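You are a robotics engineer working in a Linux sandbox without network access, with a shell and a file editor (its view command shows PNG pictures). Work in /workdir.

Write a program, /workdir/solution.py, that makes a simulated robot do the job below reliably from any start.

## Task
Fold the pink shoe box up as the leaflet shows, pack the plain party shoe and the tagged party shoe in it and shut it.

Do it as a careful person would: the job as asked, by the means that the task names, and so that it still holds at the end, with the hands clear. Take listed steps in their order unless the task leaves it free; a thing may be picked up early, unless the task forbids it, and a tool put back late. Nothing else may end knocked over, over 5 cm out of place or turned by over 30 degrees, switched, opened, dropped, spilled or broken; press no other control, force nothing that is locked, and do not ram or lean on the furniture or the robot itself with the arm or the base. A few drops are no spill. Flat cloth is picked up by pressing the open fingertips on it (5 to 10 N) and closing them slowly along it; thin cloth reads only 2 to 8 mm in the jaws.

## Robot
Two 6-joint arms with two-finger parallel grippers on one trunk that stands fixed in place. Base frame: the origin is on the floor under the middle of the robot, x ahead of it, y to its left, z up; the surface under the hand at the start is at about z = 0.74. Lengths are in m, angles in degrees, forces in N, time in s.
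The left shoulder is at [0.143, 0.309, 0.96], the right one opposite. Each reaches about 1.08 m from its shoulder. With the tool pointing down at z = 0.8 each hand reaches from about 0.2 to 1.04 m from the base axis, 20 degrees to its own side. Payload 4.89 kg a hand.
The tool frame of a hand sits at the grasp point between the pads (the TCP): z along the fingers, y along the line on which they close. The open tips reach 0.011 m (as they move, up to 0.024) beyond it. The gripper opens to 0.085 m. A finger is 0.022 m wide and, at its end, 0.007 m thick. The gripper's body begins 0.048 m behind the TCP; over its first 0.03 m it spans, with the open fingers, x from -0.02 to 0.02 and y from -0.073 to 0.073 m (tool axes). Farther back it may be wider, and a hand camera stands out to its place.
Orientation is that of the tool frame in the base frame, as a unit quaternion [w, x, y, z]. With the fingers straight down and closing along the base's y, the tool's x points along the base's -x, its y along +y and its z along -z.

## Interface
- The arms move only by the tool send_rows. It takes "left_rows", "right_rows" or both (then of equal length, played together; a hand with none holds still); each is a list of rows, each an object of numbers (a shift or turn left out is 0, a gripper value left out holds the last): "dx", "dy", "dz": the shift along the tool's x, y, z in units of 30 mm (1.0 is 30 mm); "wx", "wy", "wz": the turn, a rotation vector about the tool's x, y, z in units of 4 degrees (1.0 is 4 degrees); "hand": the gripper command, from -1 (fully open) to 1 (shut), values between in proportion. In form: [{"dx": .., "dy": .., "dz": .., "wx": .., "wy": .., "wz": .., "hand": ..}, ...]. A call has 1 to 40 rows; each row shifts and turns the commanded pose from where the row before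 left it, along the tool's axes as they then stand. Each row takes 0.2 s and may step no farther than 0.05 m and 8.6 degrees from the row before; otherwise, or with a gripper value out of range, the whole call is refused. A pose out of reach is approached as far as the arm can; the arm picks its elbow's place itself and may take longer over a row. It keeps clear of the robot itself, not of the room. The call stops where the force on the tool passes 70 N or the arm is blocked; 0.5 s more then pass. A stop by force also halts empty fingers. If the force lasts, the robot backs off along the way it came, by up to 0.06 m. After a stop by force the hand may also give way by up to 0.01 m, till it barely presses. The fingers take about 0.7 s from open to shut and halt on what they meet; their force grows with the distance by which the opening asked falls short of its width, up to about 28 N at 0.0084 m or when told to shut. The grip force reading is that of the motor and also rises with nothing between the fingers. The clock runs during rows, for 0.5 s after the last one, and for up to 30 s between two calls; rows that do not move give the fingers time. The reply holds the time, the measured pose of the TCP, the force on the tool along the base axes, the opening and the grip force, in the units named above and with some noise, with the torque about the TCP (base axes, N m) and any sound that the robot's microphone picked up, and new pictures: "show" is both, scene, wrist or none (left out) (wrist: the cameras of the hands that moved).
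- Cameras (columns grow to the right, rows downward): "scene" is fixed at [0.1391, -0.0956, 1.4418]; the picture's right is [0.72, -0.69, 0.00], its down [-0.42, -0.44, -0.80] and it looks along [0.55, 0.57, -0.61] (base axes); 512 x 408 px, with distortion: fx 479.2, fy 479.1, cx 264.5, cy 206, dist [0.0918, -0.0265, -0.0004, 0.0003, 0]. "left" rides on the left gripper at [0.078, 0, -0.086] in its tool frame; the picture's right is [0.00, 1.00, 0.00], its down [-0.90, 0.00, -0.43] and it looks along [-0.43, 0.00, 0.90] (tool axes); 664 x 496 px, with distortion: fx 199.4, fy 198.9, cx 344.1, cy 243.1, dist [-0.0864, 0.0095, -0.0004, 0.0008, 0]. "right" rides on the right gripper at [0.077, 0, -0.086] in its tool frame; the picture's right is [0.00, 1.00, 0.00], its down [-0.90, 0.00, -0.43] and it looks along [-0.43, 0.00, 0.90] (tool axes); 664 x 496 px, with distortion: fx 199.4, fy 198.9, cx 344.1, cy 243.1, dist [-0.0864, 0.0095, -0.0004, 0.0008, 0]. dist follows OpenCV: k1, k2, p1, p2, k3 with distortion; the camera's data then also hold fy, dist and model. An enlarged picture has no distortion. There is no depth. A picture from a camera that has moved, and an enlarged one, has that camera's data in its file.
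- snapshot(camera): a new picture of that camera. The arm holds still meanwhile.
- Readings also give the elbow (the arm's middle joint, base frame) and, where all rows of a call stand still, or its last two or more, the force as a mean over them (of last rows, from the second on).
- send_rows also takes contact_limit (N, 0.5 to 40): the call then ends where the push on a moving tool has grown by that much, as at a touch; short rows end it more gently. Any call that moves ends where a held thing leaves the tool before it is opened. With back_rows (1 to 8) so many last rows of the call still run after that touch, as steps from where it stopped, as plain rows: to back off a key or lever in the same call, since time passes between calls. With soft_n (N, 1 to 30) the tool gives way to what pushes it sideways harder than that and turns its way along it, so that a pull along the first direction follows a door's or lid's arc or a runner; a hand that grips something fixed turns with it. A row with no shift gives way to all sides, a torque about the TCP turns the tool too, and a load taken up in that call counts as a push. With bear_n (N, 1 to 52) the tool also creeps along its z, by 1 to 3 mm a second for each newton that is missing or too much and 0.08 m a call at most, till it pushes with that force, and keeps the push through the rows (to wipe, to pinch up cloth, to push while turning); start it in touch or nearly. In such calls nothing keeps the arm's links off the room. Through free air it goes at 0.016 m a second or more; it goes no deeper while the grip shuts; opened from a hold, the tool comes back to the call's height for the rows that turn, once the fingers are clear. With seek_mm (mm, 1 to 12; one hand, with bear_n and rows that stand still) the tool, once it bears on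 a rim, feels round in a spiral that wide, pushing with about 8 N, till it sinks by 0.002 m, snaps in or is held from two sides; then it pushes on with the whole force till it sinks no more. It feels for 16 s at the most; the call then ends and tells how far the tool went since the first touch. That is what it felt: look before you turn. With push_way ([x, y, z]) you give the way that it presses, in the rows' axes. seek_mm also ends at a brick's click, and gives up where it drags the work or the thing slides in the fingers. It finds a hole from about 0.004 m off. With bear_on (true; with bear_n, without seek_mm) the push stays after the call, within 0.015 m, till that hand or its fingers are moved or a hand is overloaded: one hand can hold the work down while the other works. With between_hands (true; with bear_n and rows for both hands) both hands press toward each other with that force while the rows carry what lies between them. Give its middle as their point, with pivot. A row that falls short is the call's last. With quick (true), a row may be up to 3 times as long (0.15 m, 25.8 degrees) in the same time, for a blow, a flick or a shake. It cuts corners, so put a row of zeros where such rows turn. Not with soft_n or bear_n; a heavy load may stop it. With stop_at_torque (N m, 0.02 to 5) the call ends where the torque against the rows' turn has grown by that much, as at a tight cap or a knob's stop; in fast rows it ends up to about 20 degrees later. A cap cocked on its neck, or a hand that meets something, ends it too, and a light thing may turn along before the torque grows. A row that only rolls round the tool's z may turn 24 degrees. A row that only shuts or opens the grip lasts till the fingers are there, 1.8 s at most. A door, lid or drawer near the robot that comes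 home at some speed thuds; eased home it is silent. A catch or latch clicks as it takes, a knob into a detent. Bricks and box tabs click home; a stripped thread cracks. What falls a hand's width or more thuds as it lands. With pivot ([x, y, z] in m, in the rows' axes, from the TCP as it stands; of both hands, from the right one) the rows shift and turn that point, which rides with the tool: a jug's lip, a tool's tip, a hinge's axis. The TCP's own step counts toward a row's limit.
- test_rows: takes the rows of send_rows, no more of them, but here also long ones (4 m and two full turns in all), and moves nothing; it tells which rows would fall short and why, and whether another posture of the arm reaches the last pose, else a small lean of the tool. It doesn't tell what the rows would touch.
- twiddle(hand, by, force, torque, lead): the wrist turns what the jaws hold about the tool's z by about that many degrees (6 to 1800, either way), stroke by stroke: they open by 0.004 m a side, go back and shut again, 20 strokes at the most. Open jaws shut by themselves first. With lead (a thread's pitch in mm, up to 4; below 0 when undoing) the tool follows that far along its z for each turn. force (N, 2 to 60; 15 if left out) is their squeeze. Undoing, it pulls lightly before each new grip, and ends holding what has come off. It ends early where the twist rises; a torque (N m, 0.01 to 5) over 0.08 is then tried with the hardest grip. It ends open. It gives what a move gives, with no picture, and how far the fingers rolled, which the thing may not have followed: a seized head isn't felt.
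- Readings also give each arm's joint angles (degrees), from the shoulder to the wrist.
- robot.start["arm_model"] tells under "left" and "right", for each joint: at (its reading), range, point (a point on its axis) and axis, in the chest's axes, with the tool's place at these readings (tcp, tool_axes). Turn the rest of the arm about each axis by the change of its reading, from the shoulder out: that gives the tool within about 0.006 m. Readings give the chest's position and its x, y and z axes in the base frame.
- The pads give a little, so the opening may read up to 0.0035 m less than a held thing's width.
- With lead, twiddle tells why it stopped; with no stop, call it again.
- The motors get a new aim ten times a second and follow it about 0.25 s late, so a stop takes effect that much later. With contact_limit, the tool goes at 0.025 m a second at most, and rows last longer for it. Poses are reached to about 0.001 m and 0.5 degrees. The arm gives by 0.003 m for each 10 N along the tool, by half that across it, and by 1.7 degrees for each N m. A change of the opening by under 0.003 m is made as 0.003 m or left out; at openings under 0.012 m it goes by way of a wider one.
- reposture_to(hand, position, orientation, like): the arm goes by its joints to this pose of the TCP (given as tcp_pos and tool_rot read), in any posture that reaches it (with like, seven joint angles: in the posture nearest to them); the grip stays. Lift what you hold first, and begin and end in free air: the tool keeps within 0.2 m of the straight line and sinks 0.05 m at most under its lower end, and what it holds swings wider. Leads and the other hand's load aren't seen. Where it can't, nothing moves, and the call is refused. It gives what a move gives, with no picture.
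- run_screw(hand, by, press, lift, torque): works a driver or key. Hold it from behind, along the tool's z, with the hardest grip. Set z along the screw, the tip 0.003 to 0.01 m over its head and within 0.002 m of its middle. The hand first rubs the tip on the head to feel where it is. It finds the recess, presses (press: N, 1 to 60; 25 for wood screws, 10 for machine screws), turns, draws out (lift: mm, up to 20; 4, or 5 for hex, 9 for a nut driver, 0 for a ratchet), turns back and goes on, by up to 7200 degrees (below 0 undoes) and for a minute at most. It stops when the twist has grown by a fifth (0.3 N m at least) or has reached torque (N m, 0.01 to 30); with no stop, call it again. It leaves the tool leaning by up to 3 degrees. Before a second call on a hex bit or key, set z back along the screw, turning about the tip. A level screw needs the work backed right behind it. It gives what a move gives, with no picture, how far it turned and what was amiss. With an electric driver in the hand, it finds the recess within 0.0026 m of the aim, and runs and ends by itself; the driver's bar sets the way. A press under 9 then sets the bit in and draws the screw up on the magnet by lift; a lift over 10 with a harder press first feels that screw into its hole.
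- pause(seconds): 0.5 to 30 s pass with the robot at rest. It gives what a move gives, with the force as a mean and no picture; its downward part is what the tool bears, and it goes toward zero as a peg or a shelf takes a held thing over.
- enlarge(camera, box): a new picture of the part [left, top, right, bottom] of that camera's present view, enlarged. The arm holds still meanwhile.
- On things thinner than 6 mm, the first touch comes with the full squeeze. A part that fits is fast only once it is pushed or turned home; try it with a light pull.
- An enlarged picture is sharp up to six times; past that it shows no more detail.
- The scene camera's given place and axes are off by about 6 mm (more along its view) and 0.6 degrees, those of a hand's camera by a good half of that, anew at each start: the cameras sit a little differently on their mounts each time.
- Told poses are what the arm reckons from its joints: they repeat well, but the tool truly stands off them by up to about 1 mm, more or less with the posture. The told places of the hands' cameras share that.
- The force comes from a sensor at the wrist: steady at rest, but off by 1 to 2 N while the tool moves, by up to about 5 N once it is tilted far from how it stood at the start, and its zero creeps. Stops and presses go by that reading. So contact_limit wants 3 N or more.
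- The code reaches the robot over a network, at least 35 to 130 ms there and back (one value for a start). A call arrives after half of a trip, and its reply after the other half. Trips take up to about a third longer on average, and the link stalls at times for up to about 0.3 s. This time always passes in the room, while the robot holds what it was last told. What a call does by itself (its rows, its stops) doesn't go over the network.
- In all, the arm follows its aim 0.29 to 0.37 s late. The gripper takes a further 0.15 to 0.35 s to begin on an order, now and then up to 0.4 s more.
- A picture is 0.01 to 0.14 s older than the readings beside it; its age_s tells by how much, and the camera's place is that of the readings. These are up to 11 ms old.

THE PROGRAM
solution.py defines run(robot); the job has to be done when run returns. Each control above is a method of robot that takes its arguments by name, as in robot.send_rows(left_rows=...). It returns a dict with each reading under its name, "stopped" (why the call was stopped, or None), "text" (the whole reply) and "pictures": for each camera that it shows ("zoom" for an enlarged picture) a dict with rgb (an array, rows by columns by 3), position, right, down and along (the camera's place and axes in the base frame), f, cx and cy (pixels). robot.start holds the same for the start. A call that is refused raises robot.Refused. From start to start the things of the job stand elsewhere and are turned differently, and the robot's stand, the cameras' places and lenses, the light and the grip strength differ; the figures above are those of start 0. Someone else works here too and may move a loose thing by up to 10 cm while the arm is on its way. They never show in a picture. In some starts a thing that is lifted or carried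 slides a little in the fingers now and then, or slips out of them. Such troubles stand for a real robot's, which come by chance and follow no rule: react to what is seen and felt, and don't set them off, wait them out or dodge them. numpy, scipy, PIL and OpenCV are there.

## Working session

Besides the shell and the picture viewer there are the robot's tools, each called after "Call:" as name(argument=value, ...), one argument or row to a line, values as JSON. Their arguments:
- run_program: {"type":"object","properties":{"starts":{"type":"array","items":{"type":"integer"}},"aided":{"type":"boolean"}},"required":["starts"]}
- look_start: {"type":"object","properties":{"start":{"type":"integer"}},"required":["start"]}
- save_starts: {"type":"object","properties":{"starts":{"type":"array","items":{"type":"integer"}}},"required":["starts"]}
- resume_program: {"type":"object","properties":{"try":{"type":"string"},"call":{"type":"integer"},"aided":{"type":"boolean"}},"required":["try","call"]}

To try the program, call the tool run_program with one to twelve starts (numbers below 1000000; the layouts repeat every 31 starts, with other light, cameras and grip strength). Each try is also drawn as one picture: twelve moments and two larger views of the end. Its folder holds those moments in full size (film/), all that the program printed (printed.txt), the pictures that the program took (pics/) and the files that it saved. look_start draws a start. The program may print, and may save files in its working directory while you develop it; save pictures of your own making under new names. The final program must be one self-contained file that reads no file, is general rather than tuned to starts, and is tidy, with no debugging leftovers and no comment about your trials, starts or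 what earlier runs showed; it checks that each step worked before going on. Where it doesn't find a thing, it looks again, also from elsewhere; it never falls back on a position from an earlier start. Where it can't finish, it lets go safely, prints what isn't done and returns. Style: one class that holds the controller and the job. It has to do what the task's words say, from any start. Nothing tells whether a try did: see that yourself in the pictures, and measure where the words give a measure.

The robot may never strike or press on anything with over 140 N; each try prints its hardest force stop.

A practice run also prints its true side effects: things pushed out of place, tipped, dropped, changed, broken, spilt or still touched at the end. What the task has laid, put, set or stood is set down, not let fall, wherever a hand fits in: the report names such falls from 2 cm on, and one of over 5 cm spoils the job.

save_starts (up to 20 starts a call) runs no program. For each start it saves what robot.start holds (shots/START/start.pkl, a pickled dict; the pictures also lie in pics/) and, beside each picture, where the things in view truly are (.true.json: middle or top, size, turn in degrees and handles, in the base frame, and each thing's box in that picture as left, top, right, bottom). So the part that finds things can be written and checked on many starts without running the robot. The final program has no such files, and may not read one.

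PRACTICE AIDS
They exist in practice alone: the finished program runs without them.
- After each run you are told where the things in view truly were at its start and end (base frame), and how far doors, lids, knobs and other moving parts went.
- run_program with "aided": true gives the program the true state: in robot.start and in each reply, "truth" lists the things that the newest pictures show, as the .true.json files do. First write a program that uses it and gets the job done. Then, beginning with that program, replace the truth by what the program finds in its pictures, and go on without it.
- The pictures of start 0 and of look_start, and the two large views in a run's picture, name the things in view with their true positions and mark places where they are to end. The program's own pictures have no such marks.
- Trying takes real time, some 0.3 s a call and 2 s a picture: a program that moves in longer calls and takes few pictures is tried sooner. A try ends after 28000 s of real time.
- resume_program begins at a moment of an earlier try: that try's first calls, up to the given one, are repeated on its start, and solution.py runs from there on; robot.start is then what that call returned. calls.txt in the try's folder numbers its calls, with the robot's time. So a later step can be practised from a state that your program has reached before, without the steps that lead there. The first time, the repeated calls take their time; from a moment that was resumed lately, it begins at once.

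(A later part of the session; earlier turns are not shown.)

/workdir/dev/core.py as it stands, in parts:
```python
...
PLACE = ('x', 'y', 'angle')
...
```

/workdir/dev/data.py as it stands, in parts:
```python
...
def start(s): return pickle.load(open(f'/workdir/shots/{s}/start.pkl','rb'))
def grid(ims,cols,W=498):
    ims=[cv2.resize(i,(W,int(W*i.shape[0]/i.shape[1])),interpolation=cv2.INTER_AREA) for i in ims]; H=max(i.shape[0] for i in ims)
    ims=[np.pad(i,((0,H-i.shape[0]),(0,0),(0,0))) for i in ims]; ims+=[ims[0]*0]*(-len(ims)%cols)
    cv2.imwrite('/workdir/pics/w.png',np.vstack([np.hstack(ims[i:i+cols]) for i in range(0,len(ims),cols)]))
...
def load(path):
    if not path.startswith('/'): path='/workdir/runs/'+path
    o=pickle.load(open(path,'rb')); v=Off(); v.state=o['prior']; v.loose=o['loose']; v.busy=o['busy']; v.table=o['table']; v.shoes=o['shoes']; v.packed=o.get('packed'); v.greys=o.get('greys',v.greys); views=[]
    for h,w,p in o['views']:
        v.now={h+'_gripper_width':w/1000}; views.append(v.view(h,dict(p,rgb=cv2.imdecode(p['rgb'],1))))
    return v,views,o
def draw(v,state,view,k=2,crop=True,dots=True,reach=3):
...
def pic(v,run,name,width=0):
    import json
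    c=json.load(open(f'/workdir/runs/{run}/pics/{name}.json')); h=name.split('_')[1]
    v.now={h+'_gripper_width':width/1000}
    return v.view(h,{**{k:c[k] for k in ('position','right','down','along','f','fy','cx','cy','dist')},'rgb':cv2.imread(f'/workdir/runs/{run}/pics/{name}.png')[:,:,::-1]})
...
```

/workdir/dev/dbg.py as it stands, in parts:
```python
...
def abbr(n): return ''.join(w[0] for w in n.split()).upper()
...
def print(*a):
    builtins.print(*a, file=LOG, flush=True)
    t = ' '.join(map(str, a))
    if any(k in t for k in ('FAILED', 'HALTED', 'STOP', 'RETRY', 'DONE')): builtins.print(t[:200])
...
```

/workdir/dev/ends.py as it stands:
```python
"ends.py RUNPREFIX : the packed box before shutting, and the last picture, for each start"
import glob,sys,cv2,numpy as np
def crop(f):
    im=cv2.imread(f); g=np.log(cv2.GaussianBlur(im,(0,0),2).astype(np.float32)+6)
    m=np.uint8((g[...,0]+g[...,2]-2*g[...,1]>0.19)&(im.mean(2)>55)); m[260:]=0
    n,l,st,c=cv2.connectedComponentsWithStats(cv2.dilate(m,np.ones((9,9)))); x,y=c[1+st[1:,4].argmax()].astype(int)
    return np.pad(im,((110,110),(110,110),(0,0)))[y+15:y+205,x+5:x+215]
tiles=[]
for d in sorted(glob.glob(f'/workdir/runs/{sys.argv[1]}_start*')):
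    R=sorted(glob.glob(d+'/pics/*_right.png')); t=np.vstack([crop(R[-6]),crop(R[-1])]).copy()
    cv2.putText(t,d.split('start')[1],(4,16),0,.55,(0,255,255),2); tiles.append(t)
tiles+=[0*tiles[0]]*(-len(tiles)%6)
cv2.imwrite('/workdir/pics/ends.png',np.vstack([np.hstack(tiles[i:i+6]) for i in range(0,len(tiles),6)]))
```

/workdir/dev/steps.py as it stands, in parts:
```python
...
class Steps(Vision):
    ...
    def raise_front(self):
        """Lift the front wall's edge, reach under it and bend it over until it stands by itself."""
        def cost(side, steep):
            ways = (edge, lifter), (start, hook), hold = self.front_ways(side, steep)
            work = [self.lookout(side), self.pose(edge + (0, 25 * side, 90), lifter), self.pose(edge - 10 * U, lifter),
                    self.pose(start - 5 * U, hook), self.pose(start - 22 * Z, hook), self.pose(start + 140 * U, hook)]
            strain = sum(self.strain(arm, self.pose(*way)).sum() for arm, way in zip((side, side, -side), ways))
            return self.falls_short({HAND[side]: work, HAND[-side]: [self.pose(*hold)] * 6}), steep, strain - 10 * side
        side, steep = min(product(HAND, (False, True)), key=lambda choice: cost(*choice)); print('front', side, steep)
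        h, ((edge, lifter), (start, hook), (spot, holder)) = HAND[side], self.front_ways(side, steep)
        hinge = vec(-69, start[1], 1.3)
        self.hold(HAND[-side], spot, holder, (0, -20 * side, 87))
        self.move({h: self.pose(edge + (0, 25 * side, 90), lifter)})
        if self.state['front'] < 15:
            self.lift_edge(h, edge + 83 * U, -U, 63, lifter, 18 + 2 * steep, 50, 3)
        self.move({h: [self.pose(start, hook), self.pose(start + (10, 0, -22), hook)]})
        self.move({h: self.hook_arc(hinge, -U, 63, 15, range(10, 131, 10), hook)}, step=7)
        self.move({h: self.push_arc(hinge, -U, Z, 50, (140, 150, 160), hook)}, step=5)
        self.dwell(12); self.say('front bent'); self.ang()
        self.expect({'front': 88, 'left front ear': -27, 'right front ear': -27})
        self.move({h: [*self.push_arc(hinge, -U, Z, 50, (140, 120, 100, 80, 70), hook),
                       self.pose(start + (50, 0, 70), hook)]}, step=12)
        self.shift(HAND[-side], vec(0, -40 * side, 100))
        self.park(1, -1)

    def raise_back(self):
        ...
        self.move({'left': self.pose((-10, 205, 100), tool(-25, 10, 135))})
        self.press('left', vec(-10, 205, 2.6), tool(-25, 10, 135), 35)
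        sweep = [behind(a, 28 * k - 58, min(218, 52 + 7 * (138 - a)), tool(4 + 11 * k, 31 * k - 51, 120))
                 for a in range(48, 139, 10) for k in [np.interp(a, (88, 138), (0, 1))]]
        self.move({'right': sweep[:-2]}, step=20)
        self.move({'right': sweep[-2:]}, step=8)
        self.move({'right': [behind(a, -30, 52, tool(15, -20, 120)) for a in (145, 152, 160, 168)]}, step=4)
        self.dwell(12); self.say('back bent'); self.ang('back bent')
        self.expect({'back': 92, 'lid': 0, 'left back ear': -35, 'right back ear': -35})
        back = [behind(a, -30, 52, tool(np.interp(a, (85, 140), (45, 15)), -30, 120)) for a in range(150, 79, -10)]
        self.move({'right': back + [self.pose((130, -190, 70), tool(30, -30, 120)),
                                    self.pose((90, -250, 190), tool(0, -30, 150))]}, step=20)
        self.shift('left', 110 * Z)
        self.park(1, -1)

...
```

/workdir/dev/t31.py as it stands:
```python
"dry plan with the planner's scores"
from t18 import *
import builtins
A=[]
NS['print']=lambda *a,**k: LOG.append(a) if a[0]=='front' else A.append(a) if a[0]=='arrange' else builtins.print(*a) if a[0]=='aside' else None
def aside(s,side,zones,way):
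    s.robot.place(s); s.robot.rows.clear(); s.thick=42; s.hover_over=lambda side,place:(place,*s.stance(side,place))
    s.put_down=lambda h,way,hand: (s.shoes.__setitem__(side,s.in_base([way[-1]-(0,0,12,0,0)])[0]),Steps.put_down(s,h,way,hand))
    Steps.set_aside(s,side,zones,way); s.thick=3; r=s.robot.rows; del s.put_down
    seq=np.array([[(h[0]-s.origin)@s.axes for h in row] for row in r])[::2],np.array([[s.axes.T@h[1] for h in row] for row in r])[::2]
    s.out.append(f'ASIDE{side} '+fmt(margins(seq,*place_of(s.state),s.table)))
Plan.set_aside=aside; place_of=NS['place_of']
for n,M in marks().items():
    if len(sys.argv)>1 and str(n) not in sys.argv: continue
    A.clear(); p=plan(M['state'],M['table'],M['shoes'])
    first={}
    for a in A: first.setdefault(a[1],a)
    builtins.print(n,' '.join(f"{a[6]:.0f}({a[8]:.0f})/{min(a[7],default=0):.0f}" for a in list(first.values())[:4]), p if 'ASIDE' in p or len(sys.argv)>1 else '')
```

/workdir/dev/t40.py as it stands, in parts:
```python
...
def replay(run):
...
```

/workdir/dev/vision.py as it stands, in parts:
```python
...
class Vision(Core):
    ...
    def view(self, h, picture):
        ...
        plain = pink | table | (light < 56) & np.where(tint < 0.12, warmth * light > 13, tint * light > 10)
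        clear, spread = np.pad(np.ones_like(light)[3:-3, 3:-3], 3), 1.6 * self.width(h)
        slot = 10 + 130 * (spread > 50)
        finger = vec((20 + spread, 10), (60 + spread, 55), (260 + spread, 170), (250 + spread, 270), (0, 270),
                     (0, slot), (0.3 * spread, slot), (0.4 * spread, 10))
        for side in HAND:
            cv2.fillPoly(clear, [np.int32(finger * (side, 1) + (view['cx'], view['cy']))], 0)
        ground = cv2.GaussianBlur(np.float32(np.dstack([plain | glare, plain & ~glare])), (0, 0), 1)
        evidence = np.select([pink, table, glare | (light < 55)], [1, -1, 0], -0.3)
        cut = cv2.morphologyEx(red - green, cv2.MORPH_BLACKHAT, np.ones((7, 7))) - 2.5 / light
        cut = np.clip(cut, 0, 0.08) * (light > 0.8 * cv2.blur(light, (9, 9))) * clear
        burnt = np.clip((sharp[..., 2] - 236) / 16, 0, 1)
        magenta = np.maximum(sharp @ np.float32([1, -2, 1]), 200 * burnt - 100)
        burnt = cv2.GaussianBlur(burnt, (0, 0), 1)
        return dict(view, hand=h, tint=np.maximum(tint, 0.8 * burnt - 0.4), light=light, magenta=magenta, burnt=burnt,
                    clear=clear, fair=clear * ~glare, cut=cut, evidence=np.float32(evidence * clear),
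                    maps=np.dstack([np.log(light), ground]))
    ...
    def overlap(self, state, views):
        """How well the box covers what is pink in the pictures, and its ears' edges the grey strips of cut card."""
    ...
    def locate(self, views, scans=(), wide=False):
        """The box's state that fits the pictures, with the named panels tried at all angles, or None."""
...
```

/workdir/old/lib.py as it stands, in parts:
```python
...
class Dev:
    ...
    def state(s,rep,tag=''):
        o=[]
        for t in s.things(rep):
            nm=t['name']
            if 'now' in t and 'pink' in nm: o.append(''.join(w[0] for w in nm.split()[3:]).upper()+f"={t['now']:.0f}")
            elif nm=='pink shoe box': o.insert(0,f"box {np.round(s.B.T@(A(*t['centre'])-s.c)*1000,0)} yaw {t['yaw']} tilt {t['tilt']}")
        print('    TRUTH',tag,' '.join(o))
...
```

```bash
cd /workdir/dev; cat > t42.py <<'EOF'
import pickle,numpy as np
o=pickle.load(open('/tmp/o0.pkl','rb'))+pickle.load(open('/tmp/o1.pkl','rb')); print(len(o))
for name,i in (('old',4),('new',6)):
    good=np.array([r[i] for r in o if 0<=r[i+1]<20]); bad=np.array([r[i] for r in o if not 0<=r[i+1]<20])
    print(name,'true',len(good),np.percentile(good,[0,2,5,10,50]).round(2),'false',len(bad),np.percentile(bad,[50,90,95,98,100]).round(2))
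for r in o:
    if (0<=r[5]<20)!=(0<=r[7]<20) or (not 0<=r[7]<20 and r[6]>1.15): print(r[0],r[1:4],np.round(r[4:],2))
EOF
python3 t42.py; grep -h "shoe" ../runs/119_*/log.txt | grep "^\[" | awk '{print $3}' | sort -n | tr '\n' ' '
```

```text
626
old true 208 [0.85 1.   1.1  1.2  1.67] false 418 [0.8  1.11 1.24 1.34 1.62]
new true 218 [0.5  0.77 0.89 1.13 1.66] false 408 [0.77 1.21 1.44 1.76 2.11]
101_start20/s_166.pkl (-1, 1, True) [  1.1  225.52   1.76 243.91]
102_start15/s_046.pkl (-1, 1, True) [  1.21 430.58   1.53 445.25]
102_start15/s_226.pkl (-1, 1, True) [  1.01 395.     1.16 339.08]
102_start15/s_251.pkl (-1, 2, True) [  1.15 332.91   1.16 175.29]
102_start17/s_202.pkl (-1, 2, True) [  0.59 181.82   0.5    2.18]
102_start17/s_217.pkl (-1, 1, True) [  1.08 320.34   1.23 373.99]
102_start19/s_125.pkl (1, 2, True) [  0.85 508.27   0.68   4.72]
102_start19/s_125.pkl (-1, 2, True) [  1.01 336.49   1.19 281.01]
102_start19/s_196.pkl (-1, 1, True) [  1.62 151.79   1.79 203.01]
102_start19/s_215.pkl (-1, 2, True) [ 1.28 13.09  1.51 82.54]
105_start0/s_078.pkl (-1, 2, True) [  0.81 372.64   0.88   4.23]
105_start0/s_163.pkl (-1, 2, True) [  1.02 353.46   0.97   5.  ]
106_start19/s_015.pkl (-1, 1, True) [  1.62 153.39   1.78 204.89]
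106_start19/s_044.pkl (-1, 2, True) [  1.01 302.49   1.19 322.2 ]
107_start40/s_045.pkl (-1, 2, True) [ 1.36 22.98  1.36 22.83]
107_start40/s_217.pkl (-1, 1, True) [  0.74 212.97   1.22 205.44]
107_start50/s_209.pkl (-1, 1, True) [  0.98 173.5    1.47 327.11]
110_start25/s_045.pkl (-1, 2, True) [  1.09   5.6    1.52 172.74]
110_start25/s_134.pkl (1, 2, True) [  0.76 333.59   0.75   8.46]
110_start25/s_203.pkl (-1, 1, True) [  0.97 145.48   1.28 147.37]
110_start25/s_253.pkl (-1, 2, False) [  0.9  459.45   1.33 438.77]
110_start27/s_045.pkl (-1, 2, True) [ 1.35 21.93  1.35 21.83]
115_start28/s_225.pkl (-1, 2, True) [  1.23 106.02   1.29  98.53]
118_start24/s_235.pkl (1, 2, True) [  0.84 188.13   0.85  11.8 ]
118_start24/s_301.pkl (1, 1, False) [  1.19 154.48   1.19 154.46]
119_start100/s_223.pkl (-1, 1, True) [  1.4  223.93   1.43 225.68]
119_start110/s_223.pkl (-1, 1, True) [  1.05 342.26   1.91 209.92]
119_start110/s_240.pkl (-1, 2, True) [  1.13 330.26   1.26 327.64]
119_start110/s_252.pkl (-1, 2, True) [  1.14 287.77   1.24 294.2 ]
119_start110/s_284.pkl (-1, 2, False) [  1.15 408.77   1.15 401.27]
119_start114/s_219.pkl (-1, 1, True) [  1.12 136.94   1.72 135.9 ]
119_start131/s_219.pkl (-1, 1, True) [  1.36 149.55   1.36 149.34]
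119_start55/s_150.pkl (1, 2, True) [  0.74 222.06   0.82  14.21]
119_start55/s_220.pkl (-1, 1, True) [  1.05 127.84   1.86 230.33]
119_start82/s_100.pkl (1, 2, True) [  0.86 294.71   0.69   5.38]
119_start82/s_242.pkl (-1, 1, True) [  1.08 120.4    1.45 250.4 ]
100_start20/s_051.pkl (-1, 2, True) [  1.26 262.04   1.51   6.54]
102_start15/s_270.pkl (-1, 2, False) [  0.9  387.88   1.43 391.47]
102_start19/s_080.pkl (-1, 2, True) [  1.03 348.97   1.24 272.82]
102_start19/s_183.pkl (-1, 2, True) [  1.08 142.82   1.29 156.31]
102_start19/s_198.pkl (-1, 1, True) [  1.19 222.13   2.11 217.44]
106_start19/s_002.pkl (-1, 2, True) [  1.06 142.84   1.26 360.72]
106_start19/s_017.pkl (-1, 1, True) [  1.27 184.16   1.96 240.59]
107_start50/s_183.pkl (-1, 2, True) [  0.76 195.28   0.85   2.68]
107_start50/s_198.pkl (-1, 1, True) [  0.95 216.67   1.4  340.37]
107_start93/s_219.pkl (-1, 1, True) [  0.98 226.64   1.44 223.82]
110_start25/s_190.pkl (-1, 2, True) [  0.99 159.41   1.46 161.45]
110_start27/s_202.pkl (-1, 2, True) [  0.55 191.27   0.7    3.94]
111_start25/s_004.pkl (-1, 1, True) [  1.   145.64   1.39 147.47]
115_start28/s_153.pkl (-1, 2, True) [  0.88 114.67   1.06   4.1 ]
115_start28/s_223.pkl (-1, 1, True) [  1.14 218.81   1.7  221.11]
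118_start24/s_248.pkl (-1, 1, True) [  1.09 250.32   1.95 244.49]
119_start110/s_049.pkl (-1, 2, True) [  1.25 220.26   1.41  89.43]
119_start110/s_152.pkl (-1, 2, True) [  1.21 279.95   1.21 279.77]
119_start110/s_221.pkl (-1, 1, True) [  1.26  49.76   1.44 230.73]
119_start110/s_250.pkl (-1, 2, True) [  1.15 285.42   1.17 324.45]
119_start114/s_221.pkl (1, 1, True) [  1.56 205.66   1.65   4.66]
119_start114/s_221.pkl (-1, 1, True) [  1.24 248.25   1.27 240.78]
119_start114/s_238.pkl (-1, 1, True) [  1.13 140.96   1.73 141.66]
119_start140/s_224.pkl (-1, 1, True) [  0.9  169.11   1.18 179.09]
119_start140/s_241.pkl (-1, 1, True) [ 1.12 30.48  1.2  81.36]
119_start55/s_266.pkl (-1, 1, True) [  1.6    2.5    1.74 107.9 ]
119_start61/s_254.pkl (-1, 1, True) [  1.37  28.61   1.76 232.8 ]
119_start82/s_102.pkl (1, 1, True) [  1.42 251.91   1.42 251.82]
-0.34 0.19 0.43 0.50 0.54 0.58 0.61 0.62 0.64 0.64 0.65 0.65 0.66 0.66 0.66 0.67 0.68 0.68 0.68 0.70 0.70 0.70 0.70 0.72 0.72 0.73 0.74 0.74 0.75 0.77 0.77 0.77 0.78 0.79 0.81 0.81 0.81 0.81 0.82 0.83 0.83 0.84 0.84 0.86 0.88 0.88 0.88 0.89 0.92 0.92 0.93 0.96 1.01 1.02 1.02 1.03 1.03 1.06 1.08 1.09 1.11 1.11 1.13 1.13 1.14 1.14 1.16 1.17 1.17 1.20 1.21 1.25 1.28 1.32 1.32 1.32 1.33 1.33 1.34 1.35 1.35 1.36 1.36 1.37 1.37 1.40 1.41 1.41 1.42 1.42 1.42 1.43 1.43 1.44 1.45 1.46 1.47 1.47 1.48 1.48 1.49 1.49 1.51 1.52 1.53 1.53 1.54 1.55 1.55 1.56 1.56 1.56 1.56 1.56 1.56 1.57 1.57 1.58 1.58 1.58 1.58 1.58 1.58 1.60 1.60 1.60 1.60 1.61 1.61 1.61 1.61 1.62 1.62 1.63 1.63 1.64 1.64 1.64 1.65 1.65 1.65 1.65 1.66 1.66 1.66 1.67 1.67 1.69 1.69 1.69 1.70 1.70 1.70 1.73 1.74 1.74 1.74 1.75 1.78 1.79 1.80 1.83 1.84 1.85 1.85 1.85 1.86 1.86 1.86 1.87 1.87 1.88 1.88 1.91 1.92 1.93 1.93 1.93 1.94 1.94 1.97 1.97 1.98 2.00 2.01 2.01 2.02 2.05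 2.05 2.05 2.06 2.06 2.07 2.07 2.07 2.10 2.11 2.16 
```

```bash
cd /workdir/runs; grep -h -A3 "^stance" 1[01]*/log.txt 09*/log.txt | grep "\] shoe" | awk '{print $3, $0}' | sort -n | head -14 | cut -c1-150; echo; grep -h -B1 "^stance" 1[01]*/log.txt | grep "\] shoe" | awk '{print $3}' | sort -n | tr '\n' ' '; python3 - <<'EOF'
import pickle
s=pickle.load(open('/workdir/shots/10/start.pkl','rb'))
print(s['arm_model']['right']['range'], s['arm_model']['left']['range'])
EOF
cd ../dev; python3 t31.py 0 20 24 28 30 | cut -c1-900
```

```text
0.00 [332] shoe 0.00 [ -7.4 -11.5 2.6 -132.2 0. ] ERRplain[ 21.5 -44.8 -0.4] -35 t0
0.00 [341] shoe 0.00 [ -7.5 -11.5 2.6 -132.2 0. ] ERRplain[ 21.4 -44.9 -0.4] -35 t0
0.00 [350] shoe 0.00 [ -7.5 -11.5 2.6 -132.2 0. ] ERRplain[ 21.4 -44.8 -0.4] -35 t0
0.00 [359] shoe 0.00 [ -7.4 -11.5 2.6 -132.2 0. ] ERRplain[ 21.5 -44.6 -0.4] -35 t0
0.00 [368] shoe 0.00 [ -7.4 -11.5 2.6 -132.2 0. ] ERRplain[ 21.4 -44.9 -0.4] -35 t0
0.79 [327] shoe 0.79 [ 0.7 -283.9 0. -7.7 0. ] ERRtagge[-11.6 -1.1 -37. ] -5 t28
0.80 [345] shoe 0.80 [ 0.7 -286. 0. -9.4 0. ] ERRtagge[-11.7 -3.1 -37. ] -6 t28
0.83 [336] shoe 0.83 [ 4.3 -288.6 0. -14.9 0. ] ERRtagge[ -8.1 -5.5 -37. ] -12 t28
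0.84 [363] shoe 0.84 [ 0.8 -283.9 0. -6.9 0. ] ERRtagge[-11.6 -1.1 -37. ] -4 t28
0.86 [354] shoe 0.86 [ 0.9 -283.9 0. -8.6 0. ] ERRtagge[-11.4 -1.1 -37. ] -5 t28
1.07 [46] shoe 1.07 [ 0.5 -212.7 0. -31.4 0. ]
1.29 [49] shoe 1.29 [ 111.7 -296.6 0. -35.4 0. ] ERRtagge[-2.2 1.3 0. ] 2 t0
1.30 [6] shoe 1.30 [175.4 367.7 0. -37.9 0. ] ERRplain[-0.2 2.3 0. ] -3 t0
1.32 [292] shoe 1.32 [ 125.8 -226.5 0. -47.2 0. ] ERRtagge[-0. -4.1 0. ] -7 t0

1.30 1.35 1.49 1.49 1.50 1.50 1.56 1.58 1.64 1.66 1.67 1.70 1.74 1.76 1.76 1.78 1.81 1.83 1.84 1.85 1.85 1.86 1.86 1.87 1.87 1.89 1.89 1.92 1.92 1.92 1.92 1.92 1.93 1.94 1.94 1.95 1.95 1.96 1.96 1.97 1.98 1.98 2.00 2.01 2.02 2.05 2.05 2.05 2.06 2.07 2.09 2.10 2.10 2.11 2.13 2.16 2.16 2.21 [[-170.0, 170.0], [-95.0, 112.0], [0.0, 0.0], [2.0, 164.0], [-66.0, 273.0], [-170.0, 170.0], [-175.0, 175.0]] [[-170.0, 170.0], [-95.0, 112.0], [0.0, 0.0], [2.0, 164.0], [-66.0, 273.0], [-170.0, 170.0], [-175.0, 175.0]]
0 -69(0)/30 -53(0)/32 -40(0)/35 -54(0)/32 fr(549,476,2;172) | ba(504,455,-23;127) bench=-31| ri(600,443,-18;223) links=13| le(564,320,2;187) | lshoe15/0 rm102 mv90/-4 | rshoe40/0 rm32 mv0/0 | sh(642,251,-22;265) 
aside [579.9 189.1 740.    5.6   0. ] [748.7 121.6 740.    0.8   0. ] 0.0
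20 -79(0)/36 -144(0)/-7 -35(0)/85 -47(0)/35 fr(372,427,23;148)R arms=9 links=-36| ba(408,436,-15;184) nearL=7 bench=-2| ASIDE-1 links=38| ri(546,274,-25;320) bench=5| le(546,274,-3;320) | lshoe15/0 rm163 mv87/-7 | rshoe30/0 rm33 mv0/0 | sh(522,205,35;295) nearL=13 farR=19 bench=2
24 -80(0)/38 -82(0)/30 -44(0)/34 -53(0)/35 fr(375,473,11;152) nearL=-63 links=3| ba(405,446,-16;182) nearL=8 j6L=9 bench=7| ri(396,272,6;177) nearL=-95 bench=5 links=18| le(540,347,4;319) nearL=14| lshoe15/0 rm99 mv69/-14 | rshoe45/0 rm25 mv36/4 links=-9| sh(555,197,-33;337) nearL=-3 arms=8 links=-37
28 -72(0)/36 -62(0)/29 -33(0)/36 -45(0)/35 fr(399,392,-3;176) nearL=-53| ba(408,362,-23;184) nearL=7 bench=-26| ri(546,359,-18;322) | le(546,251,-3;320) | lshoe15/0 rm143 mv90/-10 | rshoe25/0 rm35 mv0/0 | sh(549,149,26;321) 
aside [534.1  88.7 740.   20.    0. ] [685.8  68.3 740.    1.3   0. ] 0.0
30 -76(0)/33 -96(0)/11 -29(0)/40 -43(0)/35 fr(355,372,19;136)R links=-17| ba(403,372,-26;184) nearL=4 bench=-26| ASIDE-1 links=39| ri(535,231,-33;313) bench=9| le(544,219,-7;321) | lshoe15/0 rm109 mv99/-6 | rshoe20/0 rm35 mv0/0 | sh(544,156,27;320) 
```

```bash
cd /workdir; python3 dev/ends.py 121; awk '{print $4}' runs/121_start420/calls.txt | head -0; python3 - <<'EOF'
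import glob
for d in sorted(glob.glob('/workdir/runs/12[01]_start*')):
    L=[l.split() for l in open(d+'/calls.txt')]
    L=[l for l in L if l[0].isdigit()]
    P=[(int(l[0]),float(l[1])) for l in L if l[3]=='pause']
    print(d[-3:],len(L),L[-1][1],[p[0] for p in P])
EOF
```

```text
403 327 727.3 [37, 42, 77, 87, 115, 121, 132, 172, 178, 189, 291, 322]
404 347 745.3 [37, 42, 77, 87, 115, 121, 132, 171, 177, 189, 311, 342]
405 329 740.0 [37, 42, 77, 87, 115, 121, 133, 172, 178, 190, 293, 324]
406 331 774.2 [38, 43, 78, 88, 116, 122, 133, 174, 180, 192, 295, 326]
407 326 760.6 [36, 41, 76, 86, 114, 120, 131, 169, 175, 186, 290, 321]
408 314 716.6 [36, 41, 76, 86, 103, 109, 121, 159, 165, 176, 278, 309]
409 316 712.3 [36, 41, 76, 86, 103, 109, 121, 159, 165, 176, 280, 311]
410 372 820.9 [36, 41, 76, 86, 114, 120, 131, 171, 177, 189, 336, 367]
411 320 758.5 [37, 42, 77, 87, 104, 110, 121, 162, 168, 181, 284, 315]
412 340 739.9 [36, 41, 76, 86, 114, 120, 131, 169, 175, 187, 304, 335]
413 319 743.3 [37, 42, 77, 87, 104, 110, 121, 160, 166, 178, 283, 314]
414 327 736.0 [37, 42, 77, 87, 115, 121, 133, 171, 177, 188, 291, 322]
415 337 761.7 [36, 41, 76, 86, 114, 120, 131, 169, 175, 186, 301, 332]
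416 328 757.8 [37, 42, 77, 87, 115, 121, 132, 170, 176, 188, 292, 323]
417 317 709.8 [36, 41, 76, 86, 103, 109, 120, 159, 165, 177, 281, 312]
418 337 740.3 [36, 41, 76, 86, 114, 120, 131, 169, 175, 186, 301, 332]
419 331 738.0 [37, 42, 77, 87, 115, 121, 132, 172, 178, 189, 295, 326]
420 420 967.5 [36, 41, 76, 86, 114, 120, 131, 168, 178, 188, 250, 256, 268, 384, 415]
421 358 782.7 [37, 42, 77, 87, 115, 121, 132, 170, 176, 188, 322, 353]
422 304 701.2 [37, 42, 66, 76, 93, 99, 110, 149, 155, 166, 268, 299]
423 417 906.6 [37, 42, 82, 92, 136, 142, 154, 192, 198, 209, 326]
424 334 711.2 [36, 41, 87, 97, 125, 131, 142, 181, 187, 199]
425 318 725.3 [37, 42, 77, 87, 104, 110, 122, 160, 166, 178, 282, 313]
426 328 754.9 [37, 42, 77, 87, 115, 121, 132, 172, 178, 189, 292, 323]
```

View /workdir/pics/ends.png

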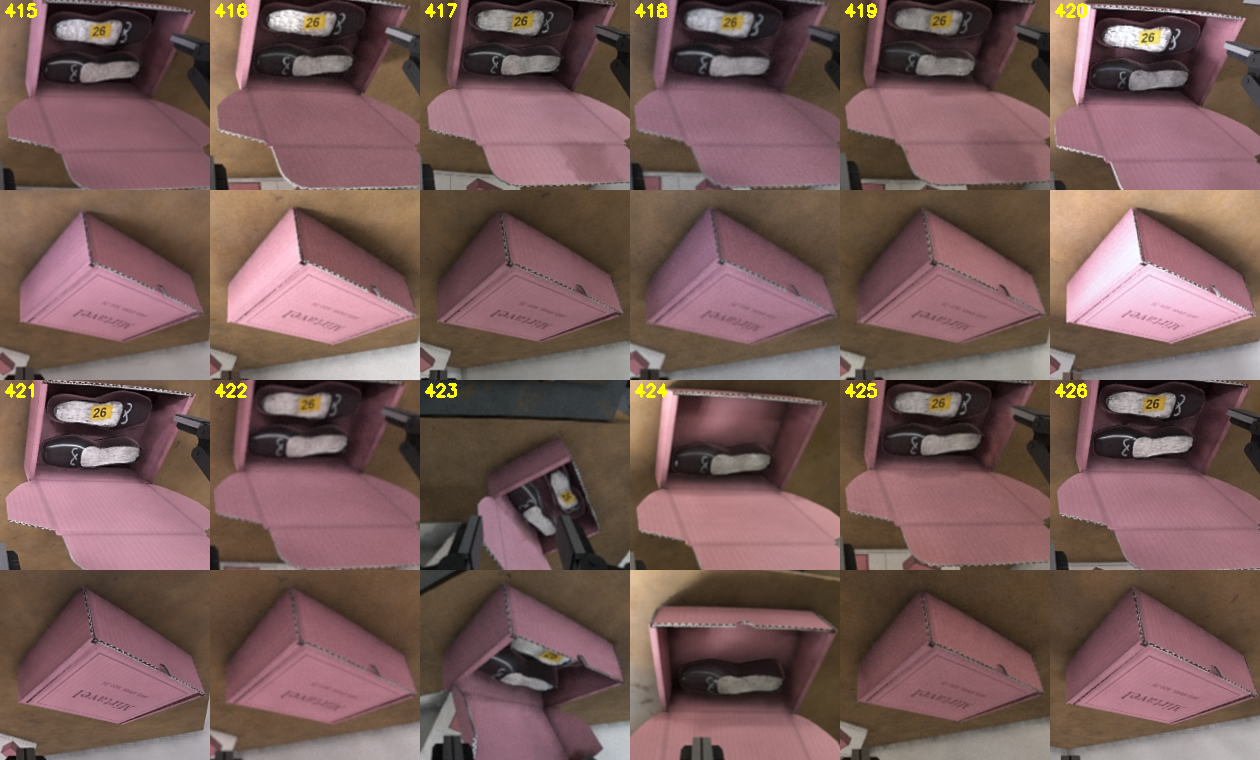

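```bash
cd /workdir/runs; sed -n 122,245p 121_start420/calls.txt | awk '{printf "%s:%s:%s ", $1,$2,substr($4,1,2)}'; echo; ls 121_start420/pics | grep png | sed -n 40,100p | tr '\n' ' '; echo; sed -n 122,165p 121_start419/calls.txt | awk '{printf "%s:%s:%s ", $1,$2,substr($4,1,2)}'
```

```text
122:298.7:se 123:298.8:sn 124:302.4:se 125:304.5:se 126:306.4:se 127:307.4:se 128:309.7:se 129:311.0:se 130:318.0:se 131:321.6:pa 132:324.6:se 133:329.1:se 134:333.2:se 135:337.5:se 136:338.4:se 137:339.8:se 138:340.9:se 139:342.4:se 140:345.9:se 141:348.6:se 142:353.3:se 143:354.9:se 144:356.4:se 145:358.9:se 146:359.1:sn 147:359.2:sn 148:359.9:sn 149:360.0:sn 150:360.7:sn 151:360.9:sn 152:365.4:se 153:365.5:sn 154:365.6:sn 155:367.9:se 156:368.9:se 157:371.2:se 158:371.3:sn 159:375.6:se 160:377.7:se 161:379.6:se 162:380.6:se 163:382.9:se 164:384.5:se 165:386.0:se 166:387.6:se 167:394.5:se 168:398.1:pa 169:401.3:se 170:403.0:se 171:404.9:se 172:405.8:se 173:408.4:se 174:409.9:se 175:411.4:se 176:413.0:se 177:419.9:se 178:423.6:pa 179:426.7:se 180:428.4:se 181:430.2:se 182:431.2:se 183:433.7:se 184:435.3:se 185:436.8:se 186:438.4:se 187:445.3:se 188:448.9:pa 189:452.1:se 190:456.6:se 191:460.8:se 192:464.3:se 193:465.7:se 194:466.6:se 195:468.1:se 196:471.7:se 197:474.3:se 198:479.1:se 199:480.8:se 200:485.5:se 201:488.2:se 202:492.9:se 203:494.7:se 204:499.4:se 205:503.0:se 206:503.1:sn 207:507.8:se 208:507.9:sn 209:511.8:se 210:511.9:sn 211:515.8:se 212:516.0:sn 213:520.0:se 214:520.1:sn 215:524.0:se 216:524.1:sn 217:527.6:se 218:529.5:se 219:530.5:se 220:532.8:se 221:534.3:se 222:536.8:se 223:539.3:se 224:539.4:sn 225:541.6:se 226:543.1:se 227:546.7:se 228:546.8:sn 229:547.0:sn 230:551.4:se 231:551.5:sn 232:551.7:sn 233:553.7:se 234:556.0:se 235:560.1:se 236:561.6:se 237:563.0:se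 238:566.5:se 239:566.6:sn 240:566.8:sn 241:570.6:se 242:570.8:sn 243:570.9:sn 244:573.1:se 245:574.1:se 
181_left.png 182_right.png 183_left.png 184_right.png 186_left.png 187_right.png 192_right.png 245_left.png 248_left.png 250_left.png 252_left.png 254_left.png 256_left.png 265_right.png 269_left.png 270_right.png 272_left.png 273_right.png 281_left.png 282_right.png 284_left.png 285_right.png 289_left.png 296_left.png 303_left.png 330_left.png 331_right.png 332_left.png 333_right.png 335_left.png 336_right.png 344_left.png 345_right.png 347_left.png 349_left.png 353_left.png 356_right.png 360_right.png 366_left.png 367_right.png 369_left.png 370_right.png 376_left.png 377_right.png 378_left.png 379_right.png 381_left.png 382_right.png 390_left.png 391_right.png 393_right.png 395_right.png 399_right.png 402_left.png 405_left.png 412_left.png 413_right.png 414_left.png 415_right.png 417_left.png 418_right.png 
122:285.7:se 123:288.1:se 124:288.1:sn 125:291.5:se 126:293.6:se 127:295.5:se 128:296.3:se 129:298.6:se 130:300.0:se 131:306.9:se 132:310.4:pa 133:313.2:se 134:317.7:se 135:321.7:se 136:325.2:se 137:326.4:se 138:327.3:se 139:328.7:se 140:332.2:se 141:334.5:se 142:339.8:se 143:341.7:se 144:346.4:se 145:347.8:se 146:349.3:se 147:351.7:se 148:351.8:sn 149:351.9:sn 150:352.5:sn 151:352.6:sn 152:356.8:se 153:356.9:sn 154:356.9:sn 155:358.8:se 156:361.0:se 157:364.1:se 158:365.5:se 159:366.8:se 160:370.2:se 161:370.3:sn 162:370.4:sn 163:374.0:se 164:374.1:sn 165:374.1:sn 
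```

```bash
cd /workdir/runs/121_start420/pics; ls | grep png | sed -n 34,41p | tr '\n' ' '; python3 -c "
import cv2, numpy as np
ims=[cv2.imread(f)[:400] for f in ['181_left.png','182_right.png','245_left.png','265_right.png']]
cv2.imwrite('/workdir/pics/s.png', np.vstack([np.hstack(ims[:2]),np.hstack(ims[2:])]))
"
```

```text
133_right.png 138_right.png 146_right.png 153_right.png 179_left.png 180_right.png 181_left.png 182_right.png 
```

View /workdir/pics/s.png

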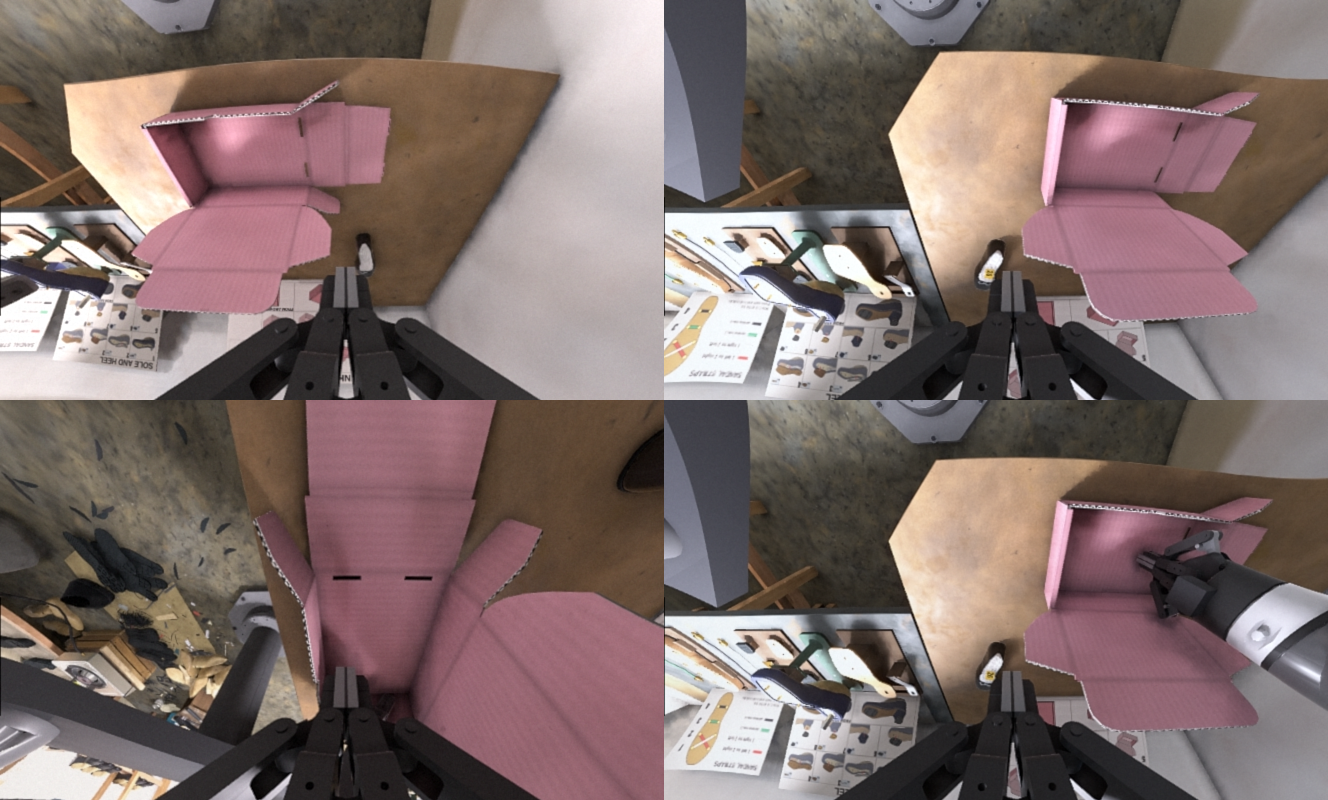

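```bash
cd /workdir/dev; cat > t43.py <<'EOF'
from t40 import *
run='121_start420'; v=replay(run)
views=[pic(v,run,n) for n in ('179_left','180_right')]
v.state.update(x=650,y=0,angle=-46,front=88,back=88)
v.state.update({'left front ear':-27,'right front ear':88,'left back ear':-27,'right back ear':88,'right outer':90,'right top':90,'right inner':90})
v.loose={'front','back','left front ear','right front ear','left back ear','right back ear','right outer','right top','right inner','lid'}
st=v.locate(views,wide=True); print({k:round(x) for k,x in st.items() if isinstance(k,str)})
base={**st,'right outer':90,'right top':90,'right inner':90}
for a in range(60,100,3): print(a,[round(v.overlap({**base,'right outer':a},[w])) for w in views])
v.state=base
for dx in (0,3,-3):
  v.state={**base,'x':base['x']+dx,'y':base['y']+dx}; st=v.locate(views,['right outer']); print({abbr(k):round(x) for k,x in st.items() if isinstance(k,str)},v.counts.tolist())
ims=[draw(v,st,w,k=3) for w in views]
for w in views:
    w2=dict(w,rgb=np.uint8(np.dstack([127+127*w['evidence']]*3))); ims.append(draw(v,base,w2,k=3))
grid(ims,2,600)
EOF
grep -n "expect" steps.py; python3 t43.py
```

```text
40:    def expect(self, angles):
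223:        self.expect({'front': 88, 'left front ear': -27, 'right front ear': -27})
263:        self.expect({'back': 92, 'lid': 0, 'left back ear': -35, 'right back ear': -35})
316:        self.expect({name: 88})
361:        self.expect({f'{h} {part}': 90 for part in ('outer', 'top', 'inner')})
382:        self.expect(dict.fromkeys(parts, self.state[parts[0]]))
614:        self.expect({'tuck': 47})
636:        self.expect({'left wing': 50, 'right wing': 50})
698:        self.expect(flaps)
1 1.45 [1002.   -31.9  740.   316.     0. ]
-1 1.41 [ 685.6 -334.5  740.   303.2    0. ]
{'x': 644, 'y': 9, 'angle': -45, 'base': 0, 'front': 87, 'back': 88, 'lid': 1, 'tuck': 0, 'left front ear': -25, 'left back ear': -32, 'left wing': 0, 'left outer': 0, 'left top': 0, 'left inner': 0, 'right front ear': 95, 'right back ear': 86, 'right wing': 0, 'right outer': 90, 'right top': 90, 'right inner': 97}
60 [36669, 36498]
63 [36712, 36736]
66 [36764, 36959]
69 [36822, 37213]
72 [36900, 37469]
75 [36986, 37724]
78 [37073, 37929]
81 [37191, 37925]
84 [37318, 37938]
87 [37422, 37949]
90 [37480, 37952]
93 [37379, 37937]
96 [37212, 37928]
99 [37084, 37926]
{'X': 644, 'Y': 10, 'A': -45, 'B': 88, 'F': 87, 'L': 1, 'T': 0, 'LFE': -25, 'LBE': -32, 'LW': 0, 'LO': 0, 'LT': 0, 'LI': 0, 'RFE': 97, 'RBE': 86, 'RW': 0, 'RO': 90, 'RT': 90, 'RI': 97} [[383, 397], [354, 397]]
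{'X': 644, 'Y': 10, 'A': -45, 'B': 88, 'F': 87, 'L': 1, 'T': 0, 'LFE': -25, 'LBE': -32, 'LW': 0, 'LO': 0, 'LT': 0, 'LI': 0, 'RFE': 93, 'RBE': 93, 'RW': 0, 'RO': 90, 'RT': 88, 'RI': 99} [[382, 398], [346, 404]]
{'X': 644, 'Y': 10, 'A': -45, 'B': 88, 'F': 87, 'L': 1, 'T': 0, 'LFE': -25, 'LBE': -32, 'LW': 0, 'LO': 0, 'LT': 0, 'LI': 0, 'RFE': 93, 'RBE': 86, 'RW': 0, 'RO': 90, 'RT': 91, 'RI': 90} [[385, 399], [325, 368]]
```

View /workdir/pics/w.png

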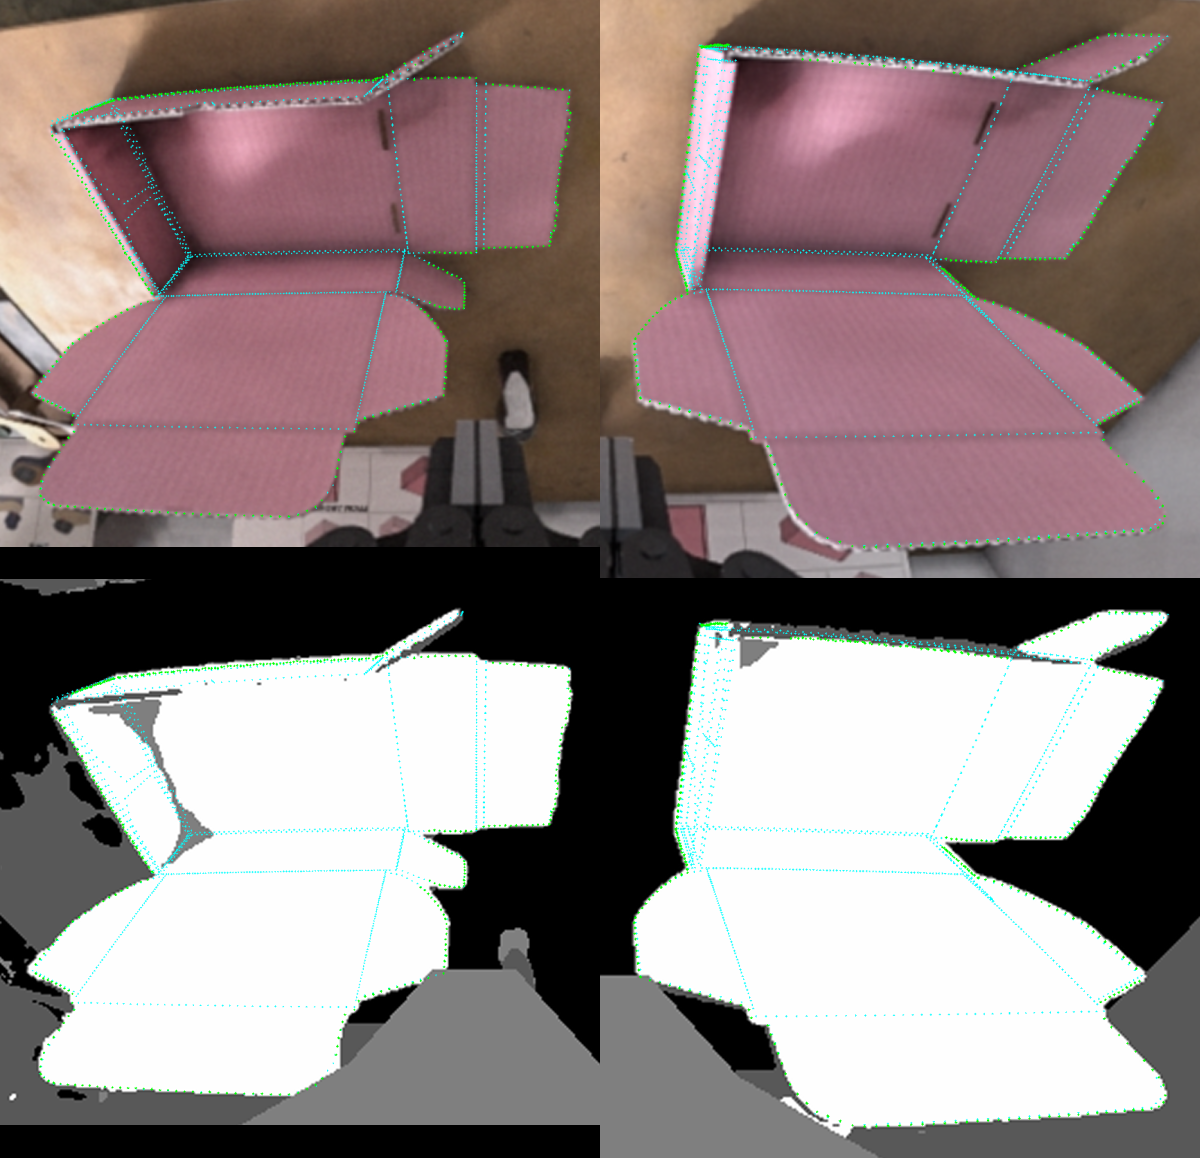

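```bash
cd /workdir/dev; cat > t44.py <<'EOF'
from t40 import *
run='121_start420'; v=replay(run)
views=[pic(v,run,n) for n in ('179_left','180_right')]
rng=np.random.default_rng(int(sys.argv[1])); S0=dict(v.state)
for i in range(14):
    v.state=dict(S0,x=644+rng.normal()*4,y=9+rng.normal()*4,angle=-45+rng.normal()*1.5,front=rng.uniform(82,100),back=rng.uniform(85,100),lid=rng.uniform(-3,6))
    v.state.update({'left front ear':-27,'right front ear':rng.uniform(70,100),'left back ear':-33,'right back ear':rng.uniform(70,100),'right outer':90,'right top':90,'right inner':90})
    v.loose={'front','back','left front ear','right front ear','left back ear','right back ear','right outer','right top','right inner','lid'}
    st=v.locate(views,['right outer']); print(st is not None,{abbr(k):round(x) for k,x in v.got.items() if isinstance(k,str) and (k in v.loose or k in PLACE)},v.counts.sum(0))
EOF
(python3 t44.py 0 > /tmp/a & python3 t44.py 1 > /tmp/b; wait); cat /tmp/a /tmp/b
```

```text
True {'X': 643, 'Y': 10, 'A': -45, 'F': 78, 'B': 88, 'L': 1, 'LFE': -4, 'LBE': -32, 'RFE': 84, 'RBE': 98, 'RO': 90, 'RT': 89, 'RI': 90} [643 788]
True {'X': 643, 'Y': 10, 'A': -45, 'F': 88, 'B': 88, 'L': 1, 'LFE': -26, 'LBE': -32, 'RFE': 86, 'RBE': 97, 'RO': 90, 'RT': 81, 'RI': 90} [713 815]
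True {'X': 644, 'Y': 10, 'A': -45, 'F': 87, 'B': 88, 'L': 1, 'LFE': -25, 'LBE': -32, 'RFE': 86, 'RBE': 86, 'RO': 90, 'RT': 95, 'RI': 92} [747 816]
True {'X': 644, 'Y': 10, 'A': -45, 'F': 87, 'B': 88, 'L': 1, 'LFE': -25, 'LBE': -32, 'RFE': 85, 'RBE': 98, 'RO': 90, 'RT': 96, 'RI': 91} [740 800]
True {'X': 644, 'Y': 10, 'A': -45, 'F': 87, 'B': 88, 'L': 1, 'LFE': -25, 'LBE': -32, 'RFE': 96, 'RBE': 97, 'RO': 90, 'RT': 89, 'RI': 90} [700 753]
True {'X': 643, 'Y': 10, 'A': -45, 'F': 88, 'B': 88, 'L': 1, 'LFE': -26, 'LBE': -32, 'RFE': 85, 'RBE': 95, 'RO': 90, 'RT': 90, 'RI': 97} [743 842]
True {'X': 644, 'Y': 10, 'A': -45, 'F': 87, 'B': 88, 'L': 1, 'LFE': -25, 'LBE': -32, 'RFE': 86, 'RBE': 102, 'RO': 90, 'RT': 91, 'RI': 90} [707 765]
True {'X': 644, 'Y': 10, 'A': -45, 'F': 87, 'B': 88, 'L': 0, 'LFE': -25, 'LBE': -33, 'RFE': 94, 'RBE': 95, 'RO': 90, 'RT': 89, 'RI': 98} [731 786]
True {'X': 644, 'Y': 10, 'A': -45, 'F': 87, 'B': 88, 'L': 1, 'LFE': -25, 'LBE': -32, 'RFE': 96, 'RBE': 100, 'RO': 90, 'RT': 90, 'RI': 97} [724 785]
True {'X': 644, 'Y': 10, 'A': -45, 'F': 88, 'B': 88, 'L': 0, 'LFE': -26, 'LBE': -32, 'RFE': 96, 'RBE': 97, 'RO': 90, 'RT': 90, 'RI': 97} [727 832]
True {'X': 644, 'Y': 10, 'A': -45, 'F': 88, 'B': 88, 'L': 1, 'LFE': -25, 'LBE': -32, 'RFE': 85, 'RBE': 94, 'RO': 90, 'RT': 89, 'RI': 98} [743 843]
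True {'X': 643, 'Y': 10, 'A': -45, 'F': 88, 'B': 88, 'L': 0, 'LFE': -26, 'LBE': -32, 'RFE': 94, 'RBE': 86, 'RO': 90, 'RT': 87, 'RI': 90} [710 812]
True {'X': 643, 'Y': 10, 'A': -45, 'F': 88, 'B': 88, 'L': 1, 'LFE': -26, 'LBE': -32, 'RFE': 85, 'RBE': 100, 'RO': 90, 'RT': 91, 'RI': 90} [710 811]
True {'X': 644, 'Y': 10, 'A': -45, 'F': 87, 'B': 88, 'L': 0, 'LFE': -25, 'LBE': -32, 'RFE': 85, 'RBE': 86, 'RO': 90, 'RT': 91, 'RI': 90} [719 788]
True {'X': 644, 'Y': 10, 'A': -45, 'F': 87, 'B': 88, 'L': 1, 'LFE': -25, 'LBE': -32, 'RFE': 85, 'RBE': 98, 'RO': 90, 'RT': 90, 'RI': 97} [740 797]
True {'X': 644, 'Y': 10, 'A': -45, 'F': 87, 'B': 88, 'L': 1, 'LFE': -25, 'LBE': -32, 'RFE': 94, 'RBE': 95, 'RO': 90, 'RT': 89, 'RI': 98} [723 791]
True {'X': 643, 'Y': 10, 'A': -45, 'F': 88, 'B': 88, 'L': 1, 'LFE': -26, 'LBE': -32, 'RFE': 94, 'RBE': 85, 'RO': 90, 'RT': 89, 'RI': 98} [741 837]
True {'X': 643, 'Y': 10, 'A': -45, 'F': 87, 'B': 88, 'L': 1, 'LFE': -25, 'LBE': -32, 'RFE': 86, 'RBE': 86, 'RO': 90, 'RT': 91, 'RI': 90} [721 778]
True {'X': 643, 'Y': 10, 'A': -45, 'F': 89, 'B': 88, 'L': 1, 'LFE': -26, 'LBE': -32, 'RFE': 94, 'RBE': 86, 'RO': 90, 'RT': 91, 'RI': 90} [707 812]
True {'X': 643, 'Y': 10, 'A': -45, 'F': 88, 'B': 88, 'L': 1, 'LFE': -26, 'LBE': -32, 'RFE': 93, 'RBE': 94, 'RO': 90, 'RT': 97, 'RI': 90} [731 822]
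True {'X': 643, 'Y': 9, 'A': -45, 'F': 87, 'B': 88, 'L': 1, 'LFE': -25, 'LBE': -32, 'RFE': 86, 'RBE': 86, 'RO': 90, 'RT': 94, 'RI': 92} [747 809]
True {'X': 644, 'Y': 10, 'A': -45, 'F': 87, 'B': 88, 'L': 1, 'LFE': -25, 'LBE': -33, 'RFE': 91, 'RBE': 86, 'RO': 90, 'RT': 96, 'RI': 91} [733 816]
True {'X': 643, 'Y': 10, 'A': -45, 'F': 78, 'B': 87, 'L': 1, 'LFE': -1, 'LBE': -32, 'RFE': 84, 'RBE': 98, 'RO': 90, 'RT': 91, 'RI': 90} [648 790]
True {'X': 643, 'Y': 10, 'A': -45, 'F': 88, 'B': 88, 'L': 1, 'LFE': -26, 'LBE': -32, 'RFE': 85, 'RBE': 98, 'RO': 90, 'RT': 89, 'RI': 90} [710 813]
True {'X': 644, 'Y': 10, 'A': -45, 'F': 87, 'B': 88, 'L': 1, 'LFE': -25, 'LBE': -32, 'RFE': 97, 'RBE': 97, 'RO': 90, 'RT': 90, 'RI': 97} [724 790]
True {'X': 643, 'Y': 10, 'A': -45, 'F': 88, 'B': 88, 'L': 0, 'LFE': -26, 'LBE': -32, 'RFE': 86, 'RBE': 100, 'RO': 90, 'RT': 91, 'RI': 90} [709 813]
True {'X': 644, 'Y': 10, 'A': -45, 'F': 87, 'B': 88, 'L': 1, 'LFE': -25, 'LBE': -32, 'RFE': 85, 'RBE': 86, 'RO': 90, 'RT': 91, 'RI': 90} [715 784]
True {'X': 643, 'Y': 10, 'A': -45, 'F': 89, 'B': 88, 'L': 1, 'LFE': -26, 'LBE': -32, 'RFE': 86, 'RBE': 86, 'RO': 90, 'RT': 90, 'RI': 97} [747 858]
```

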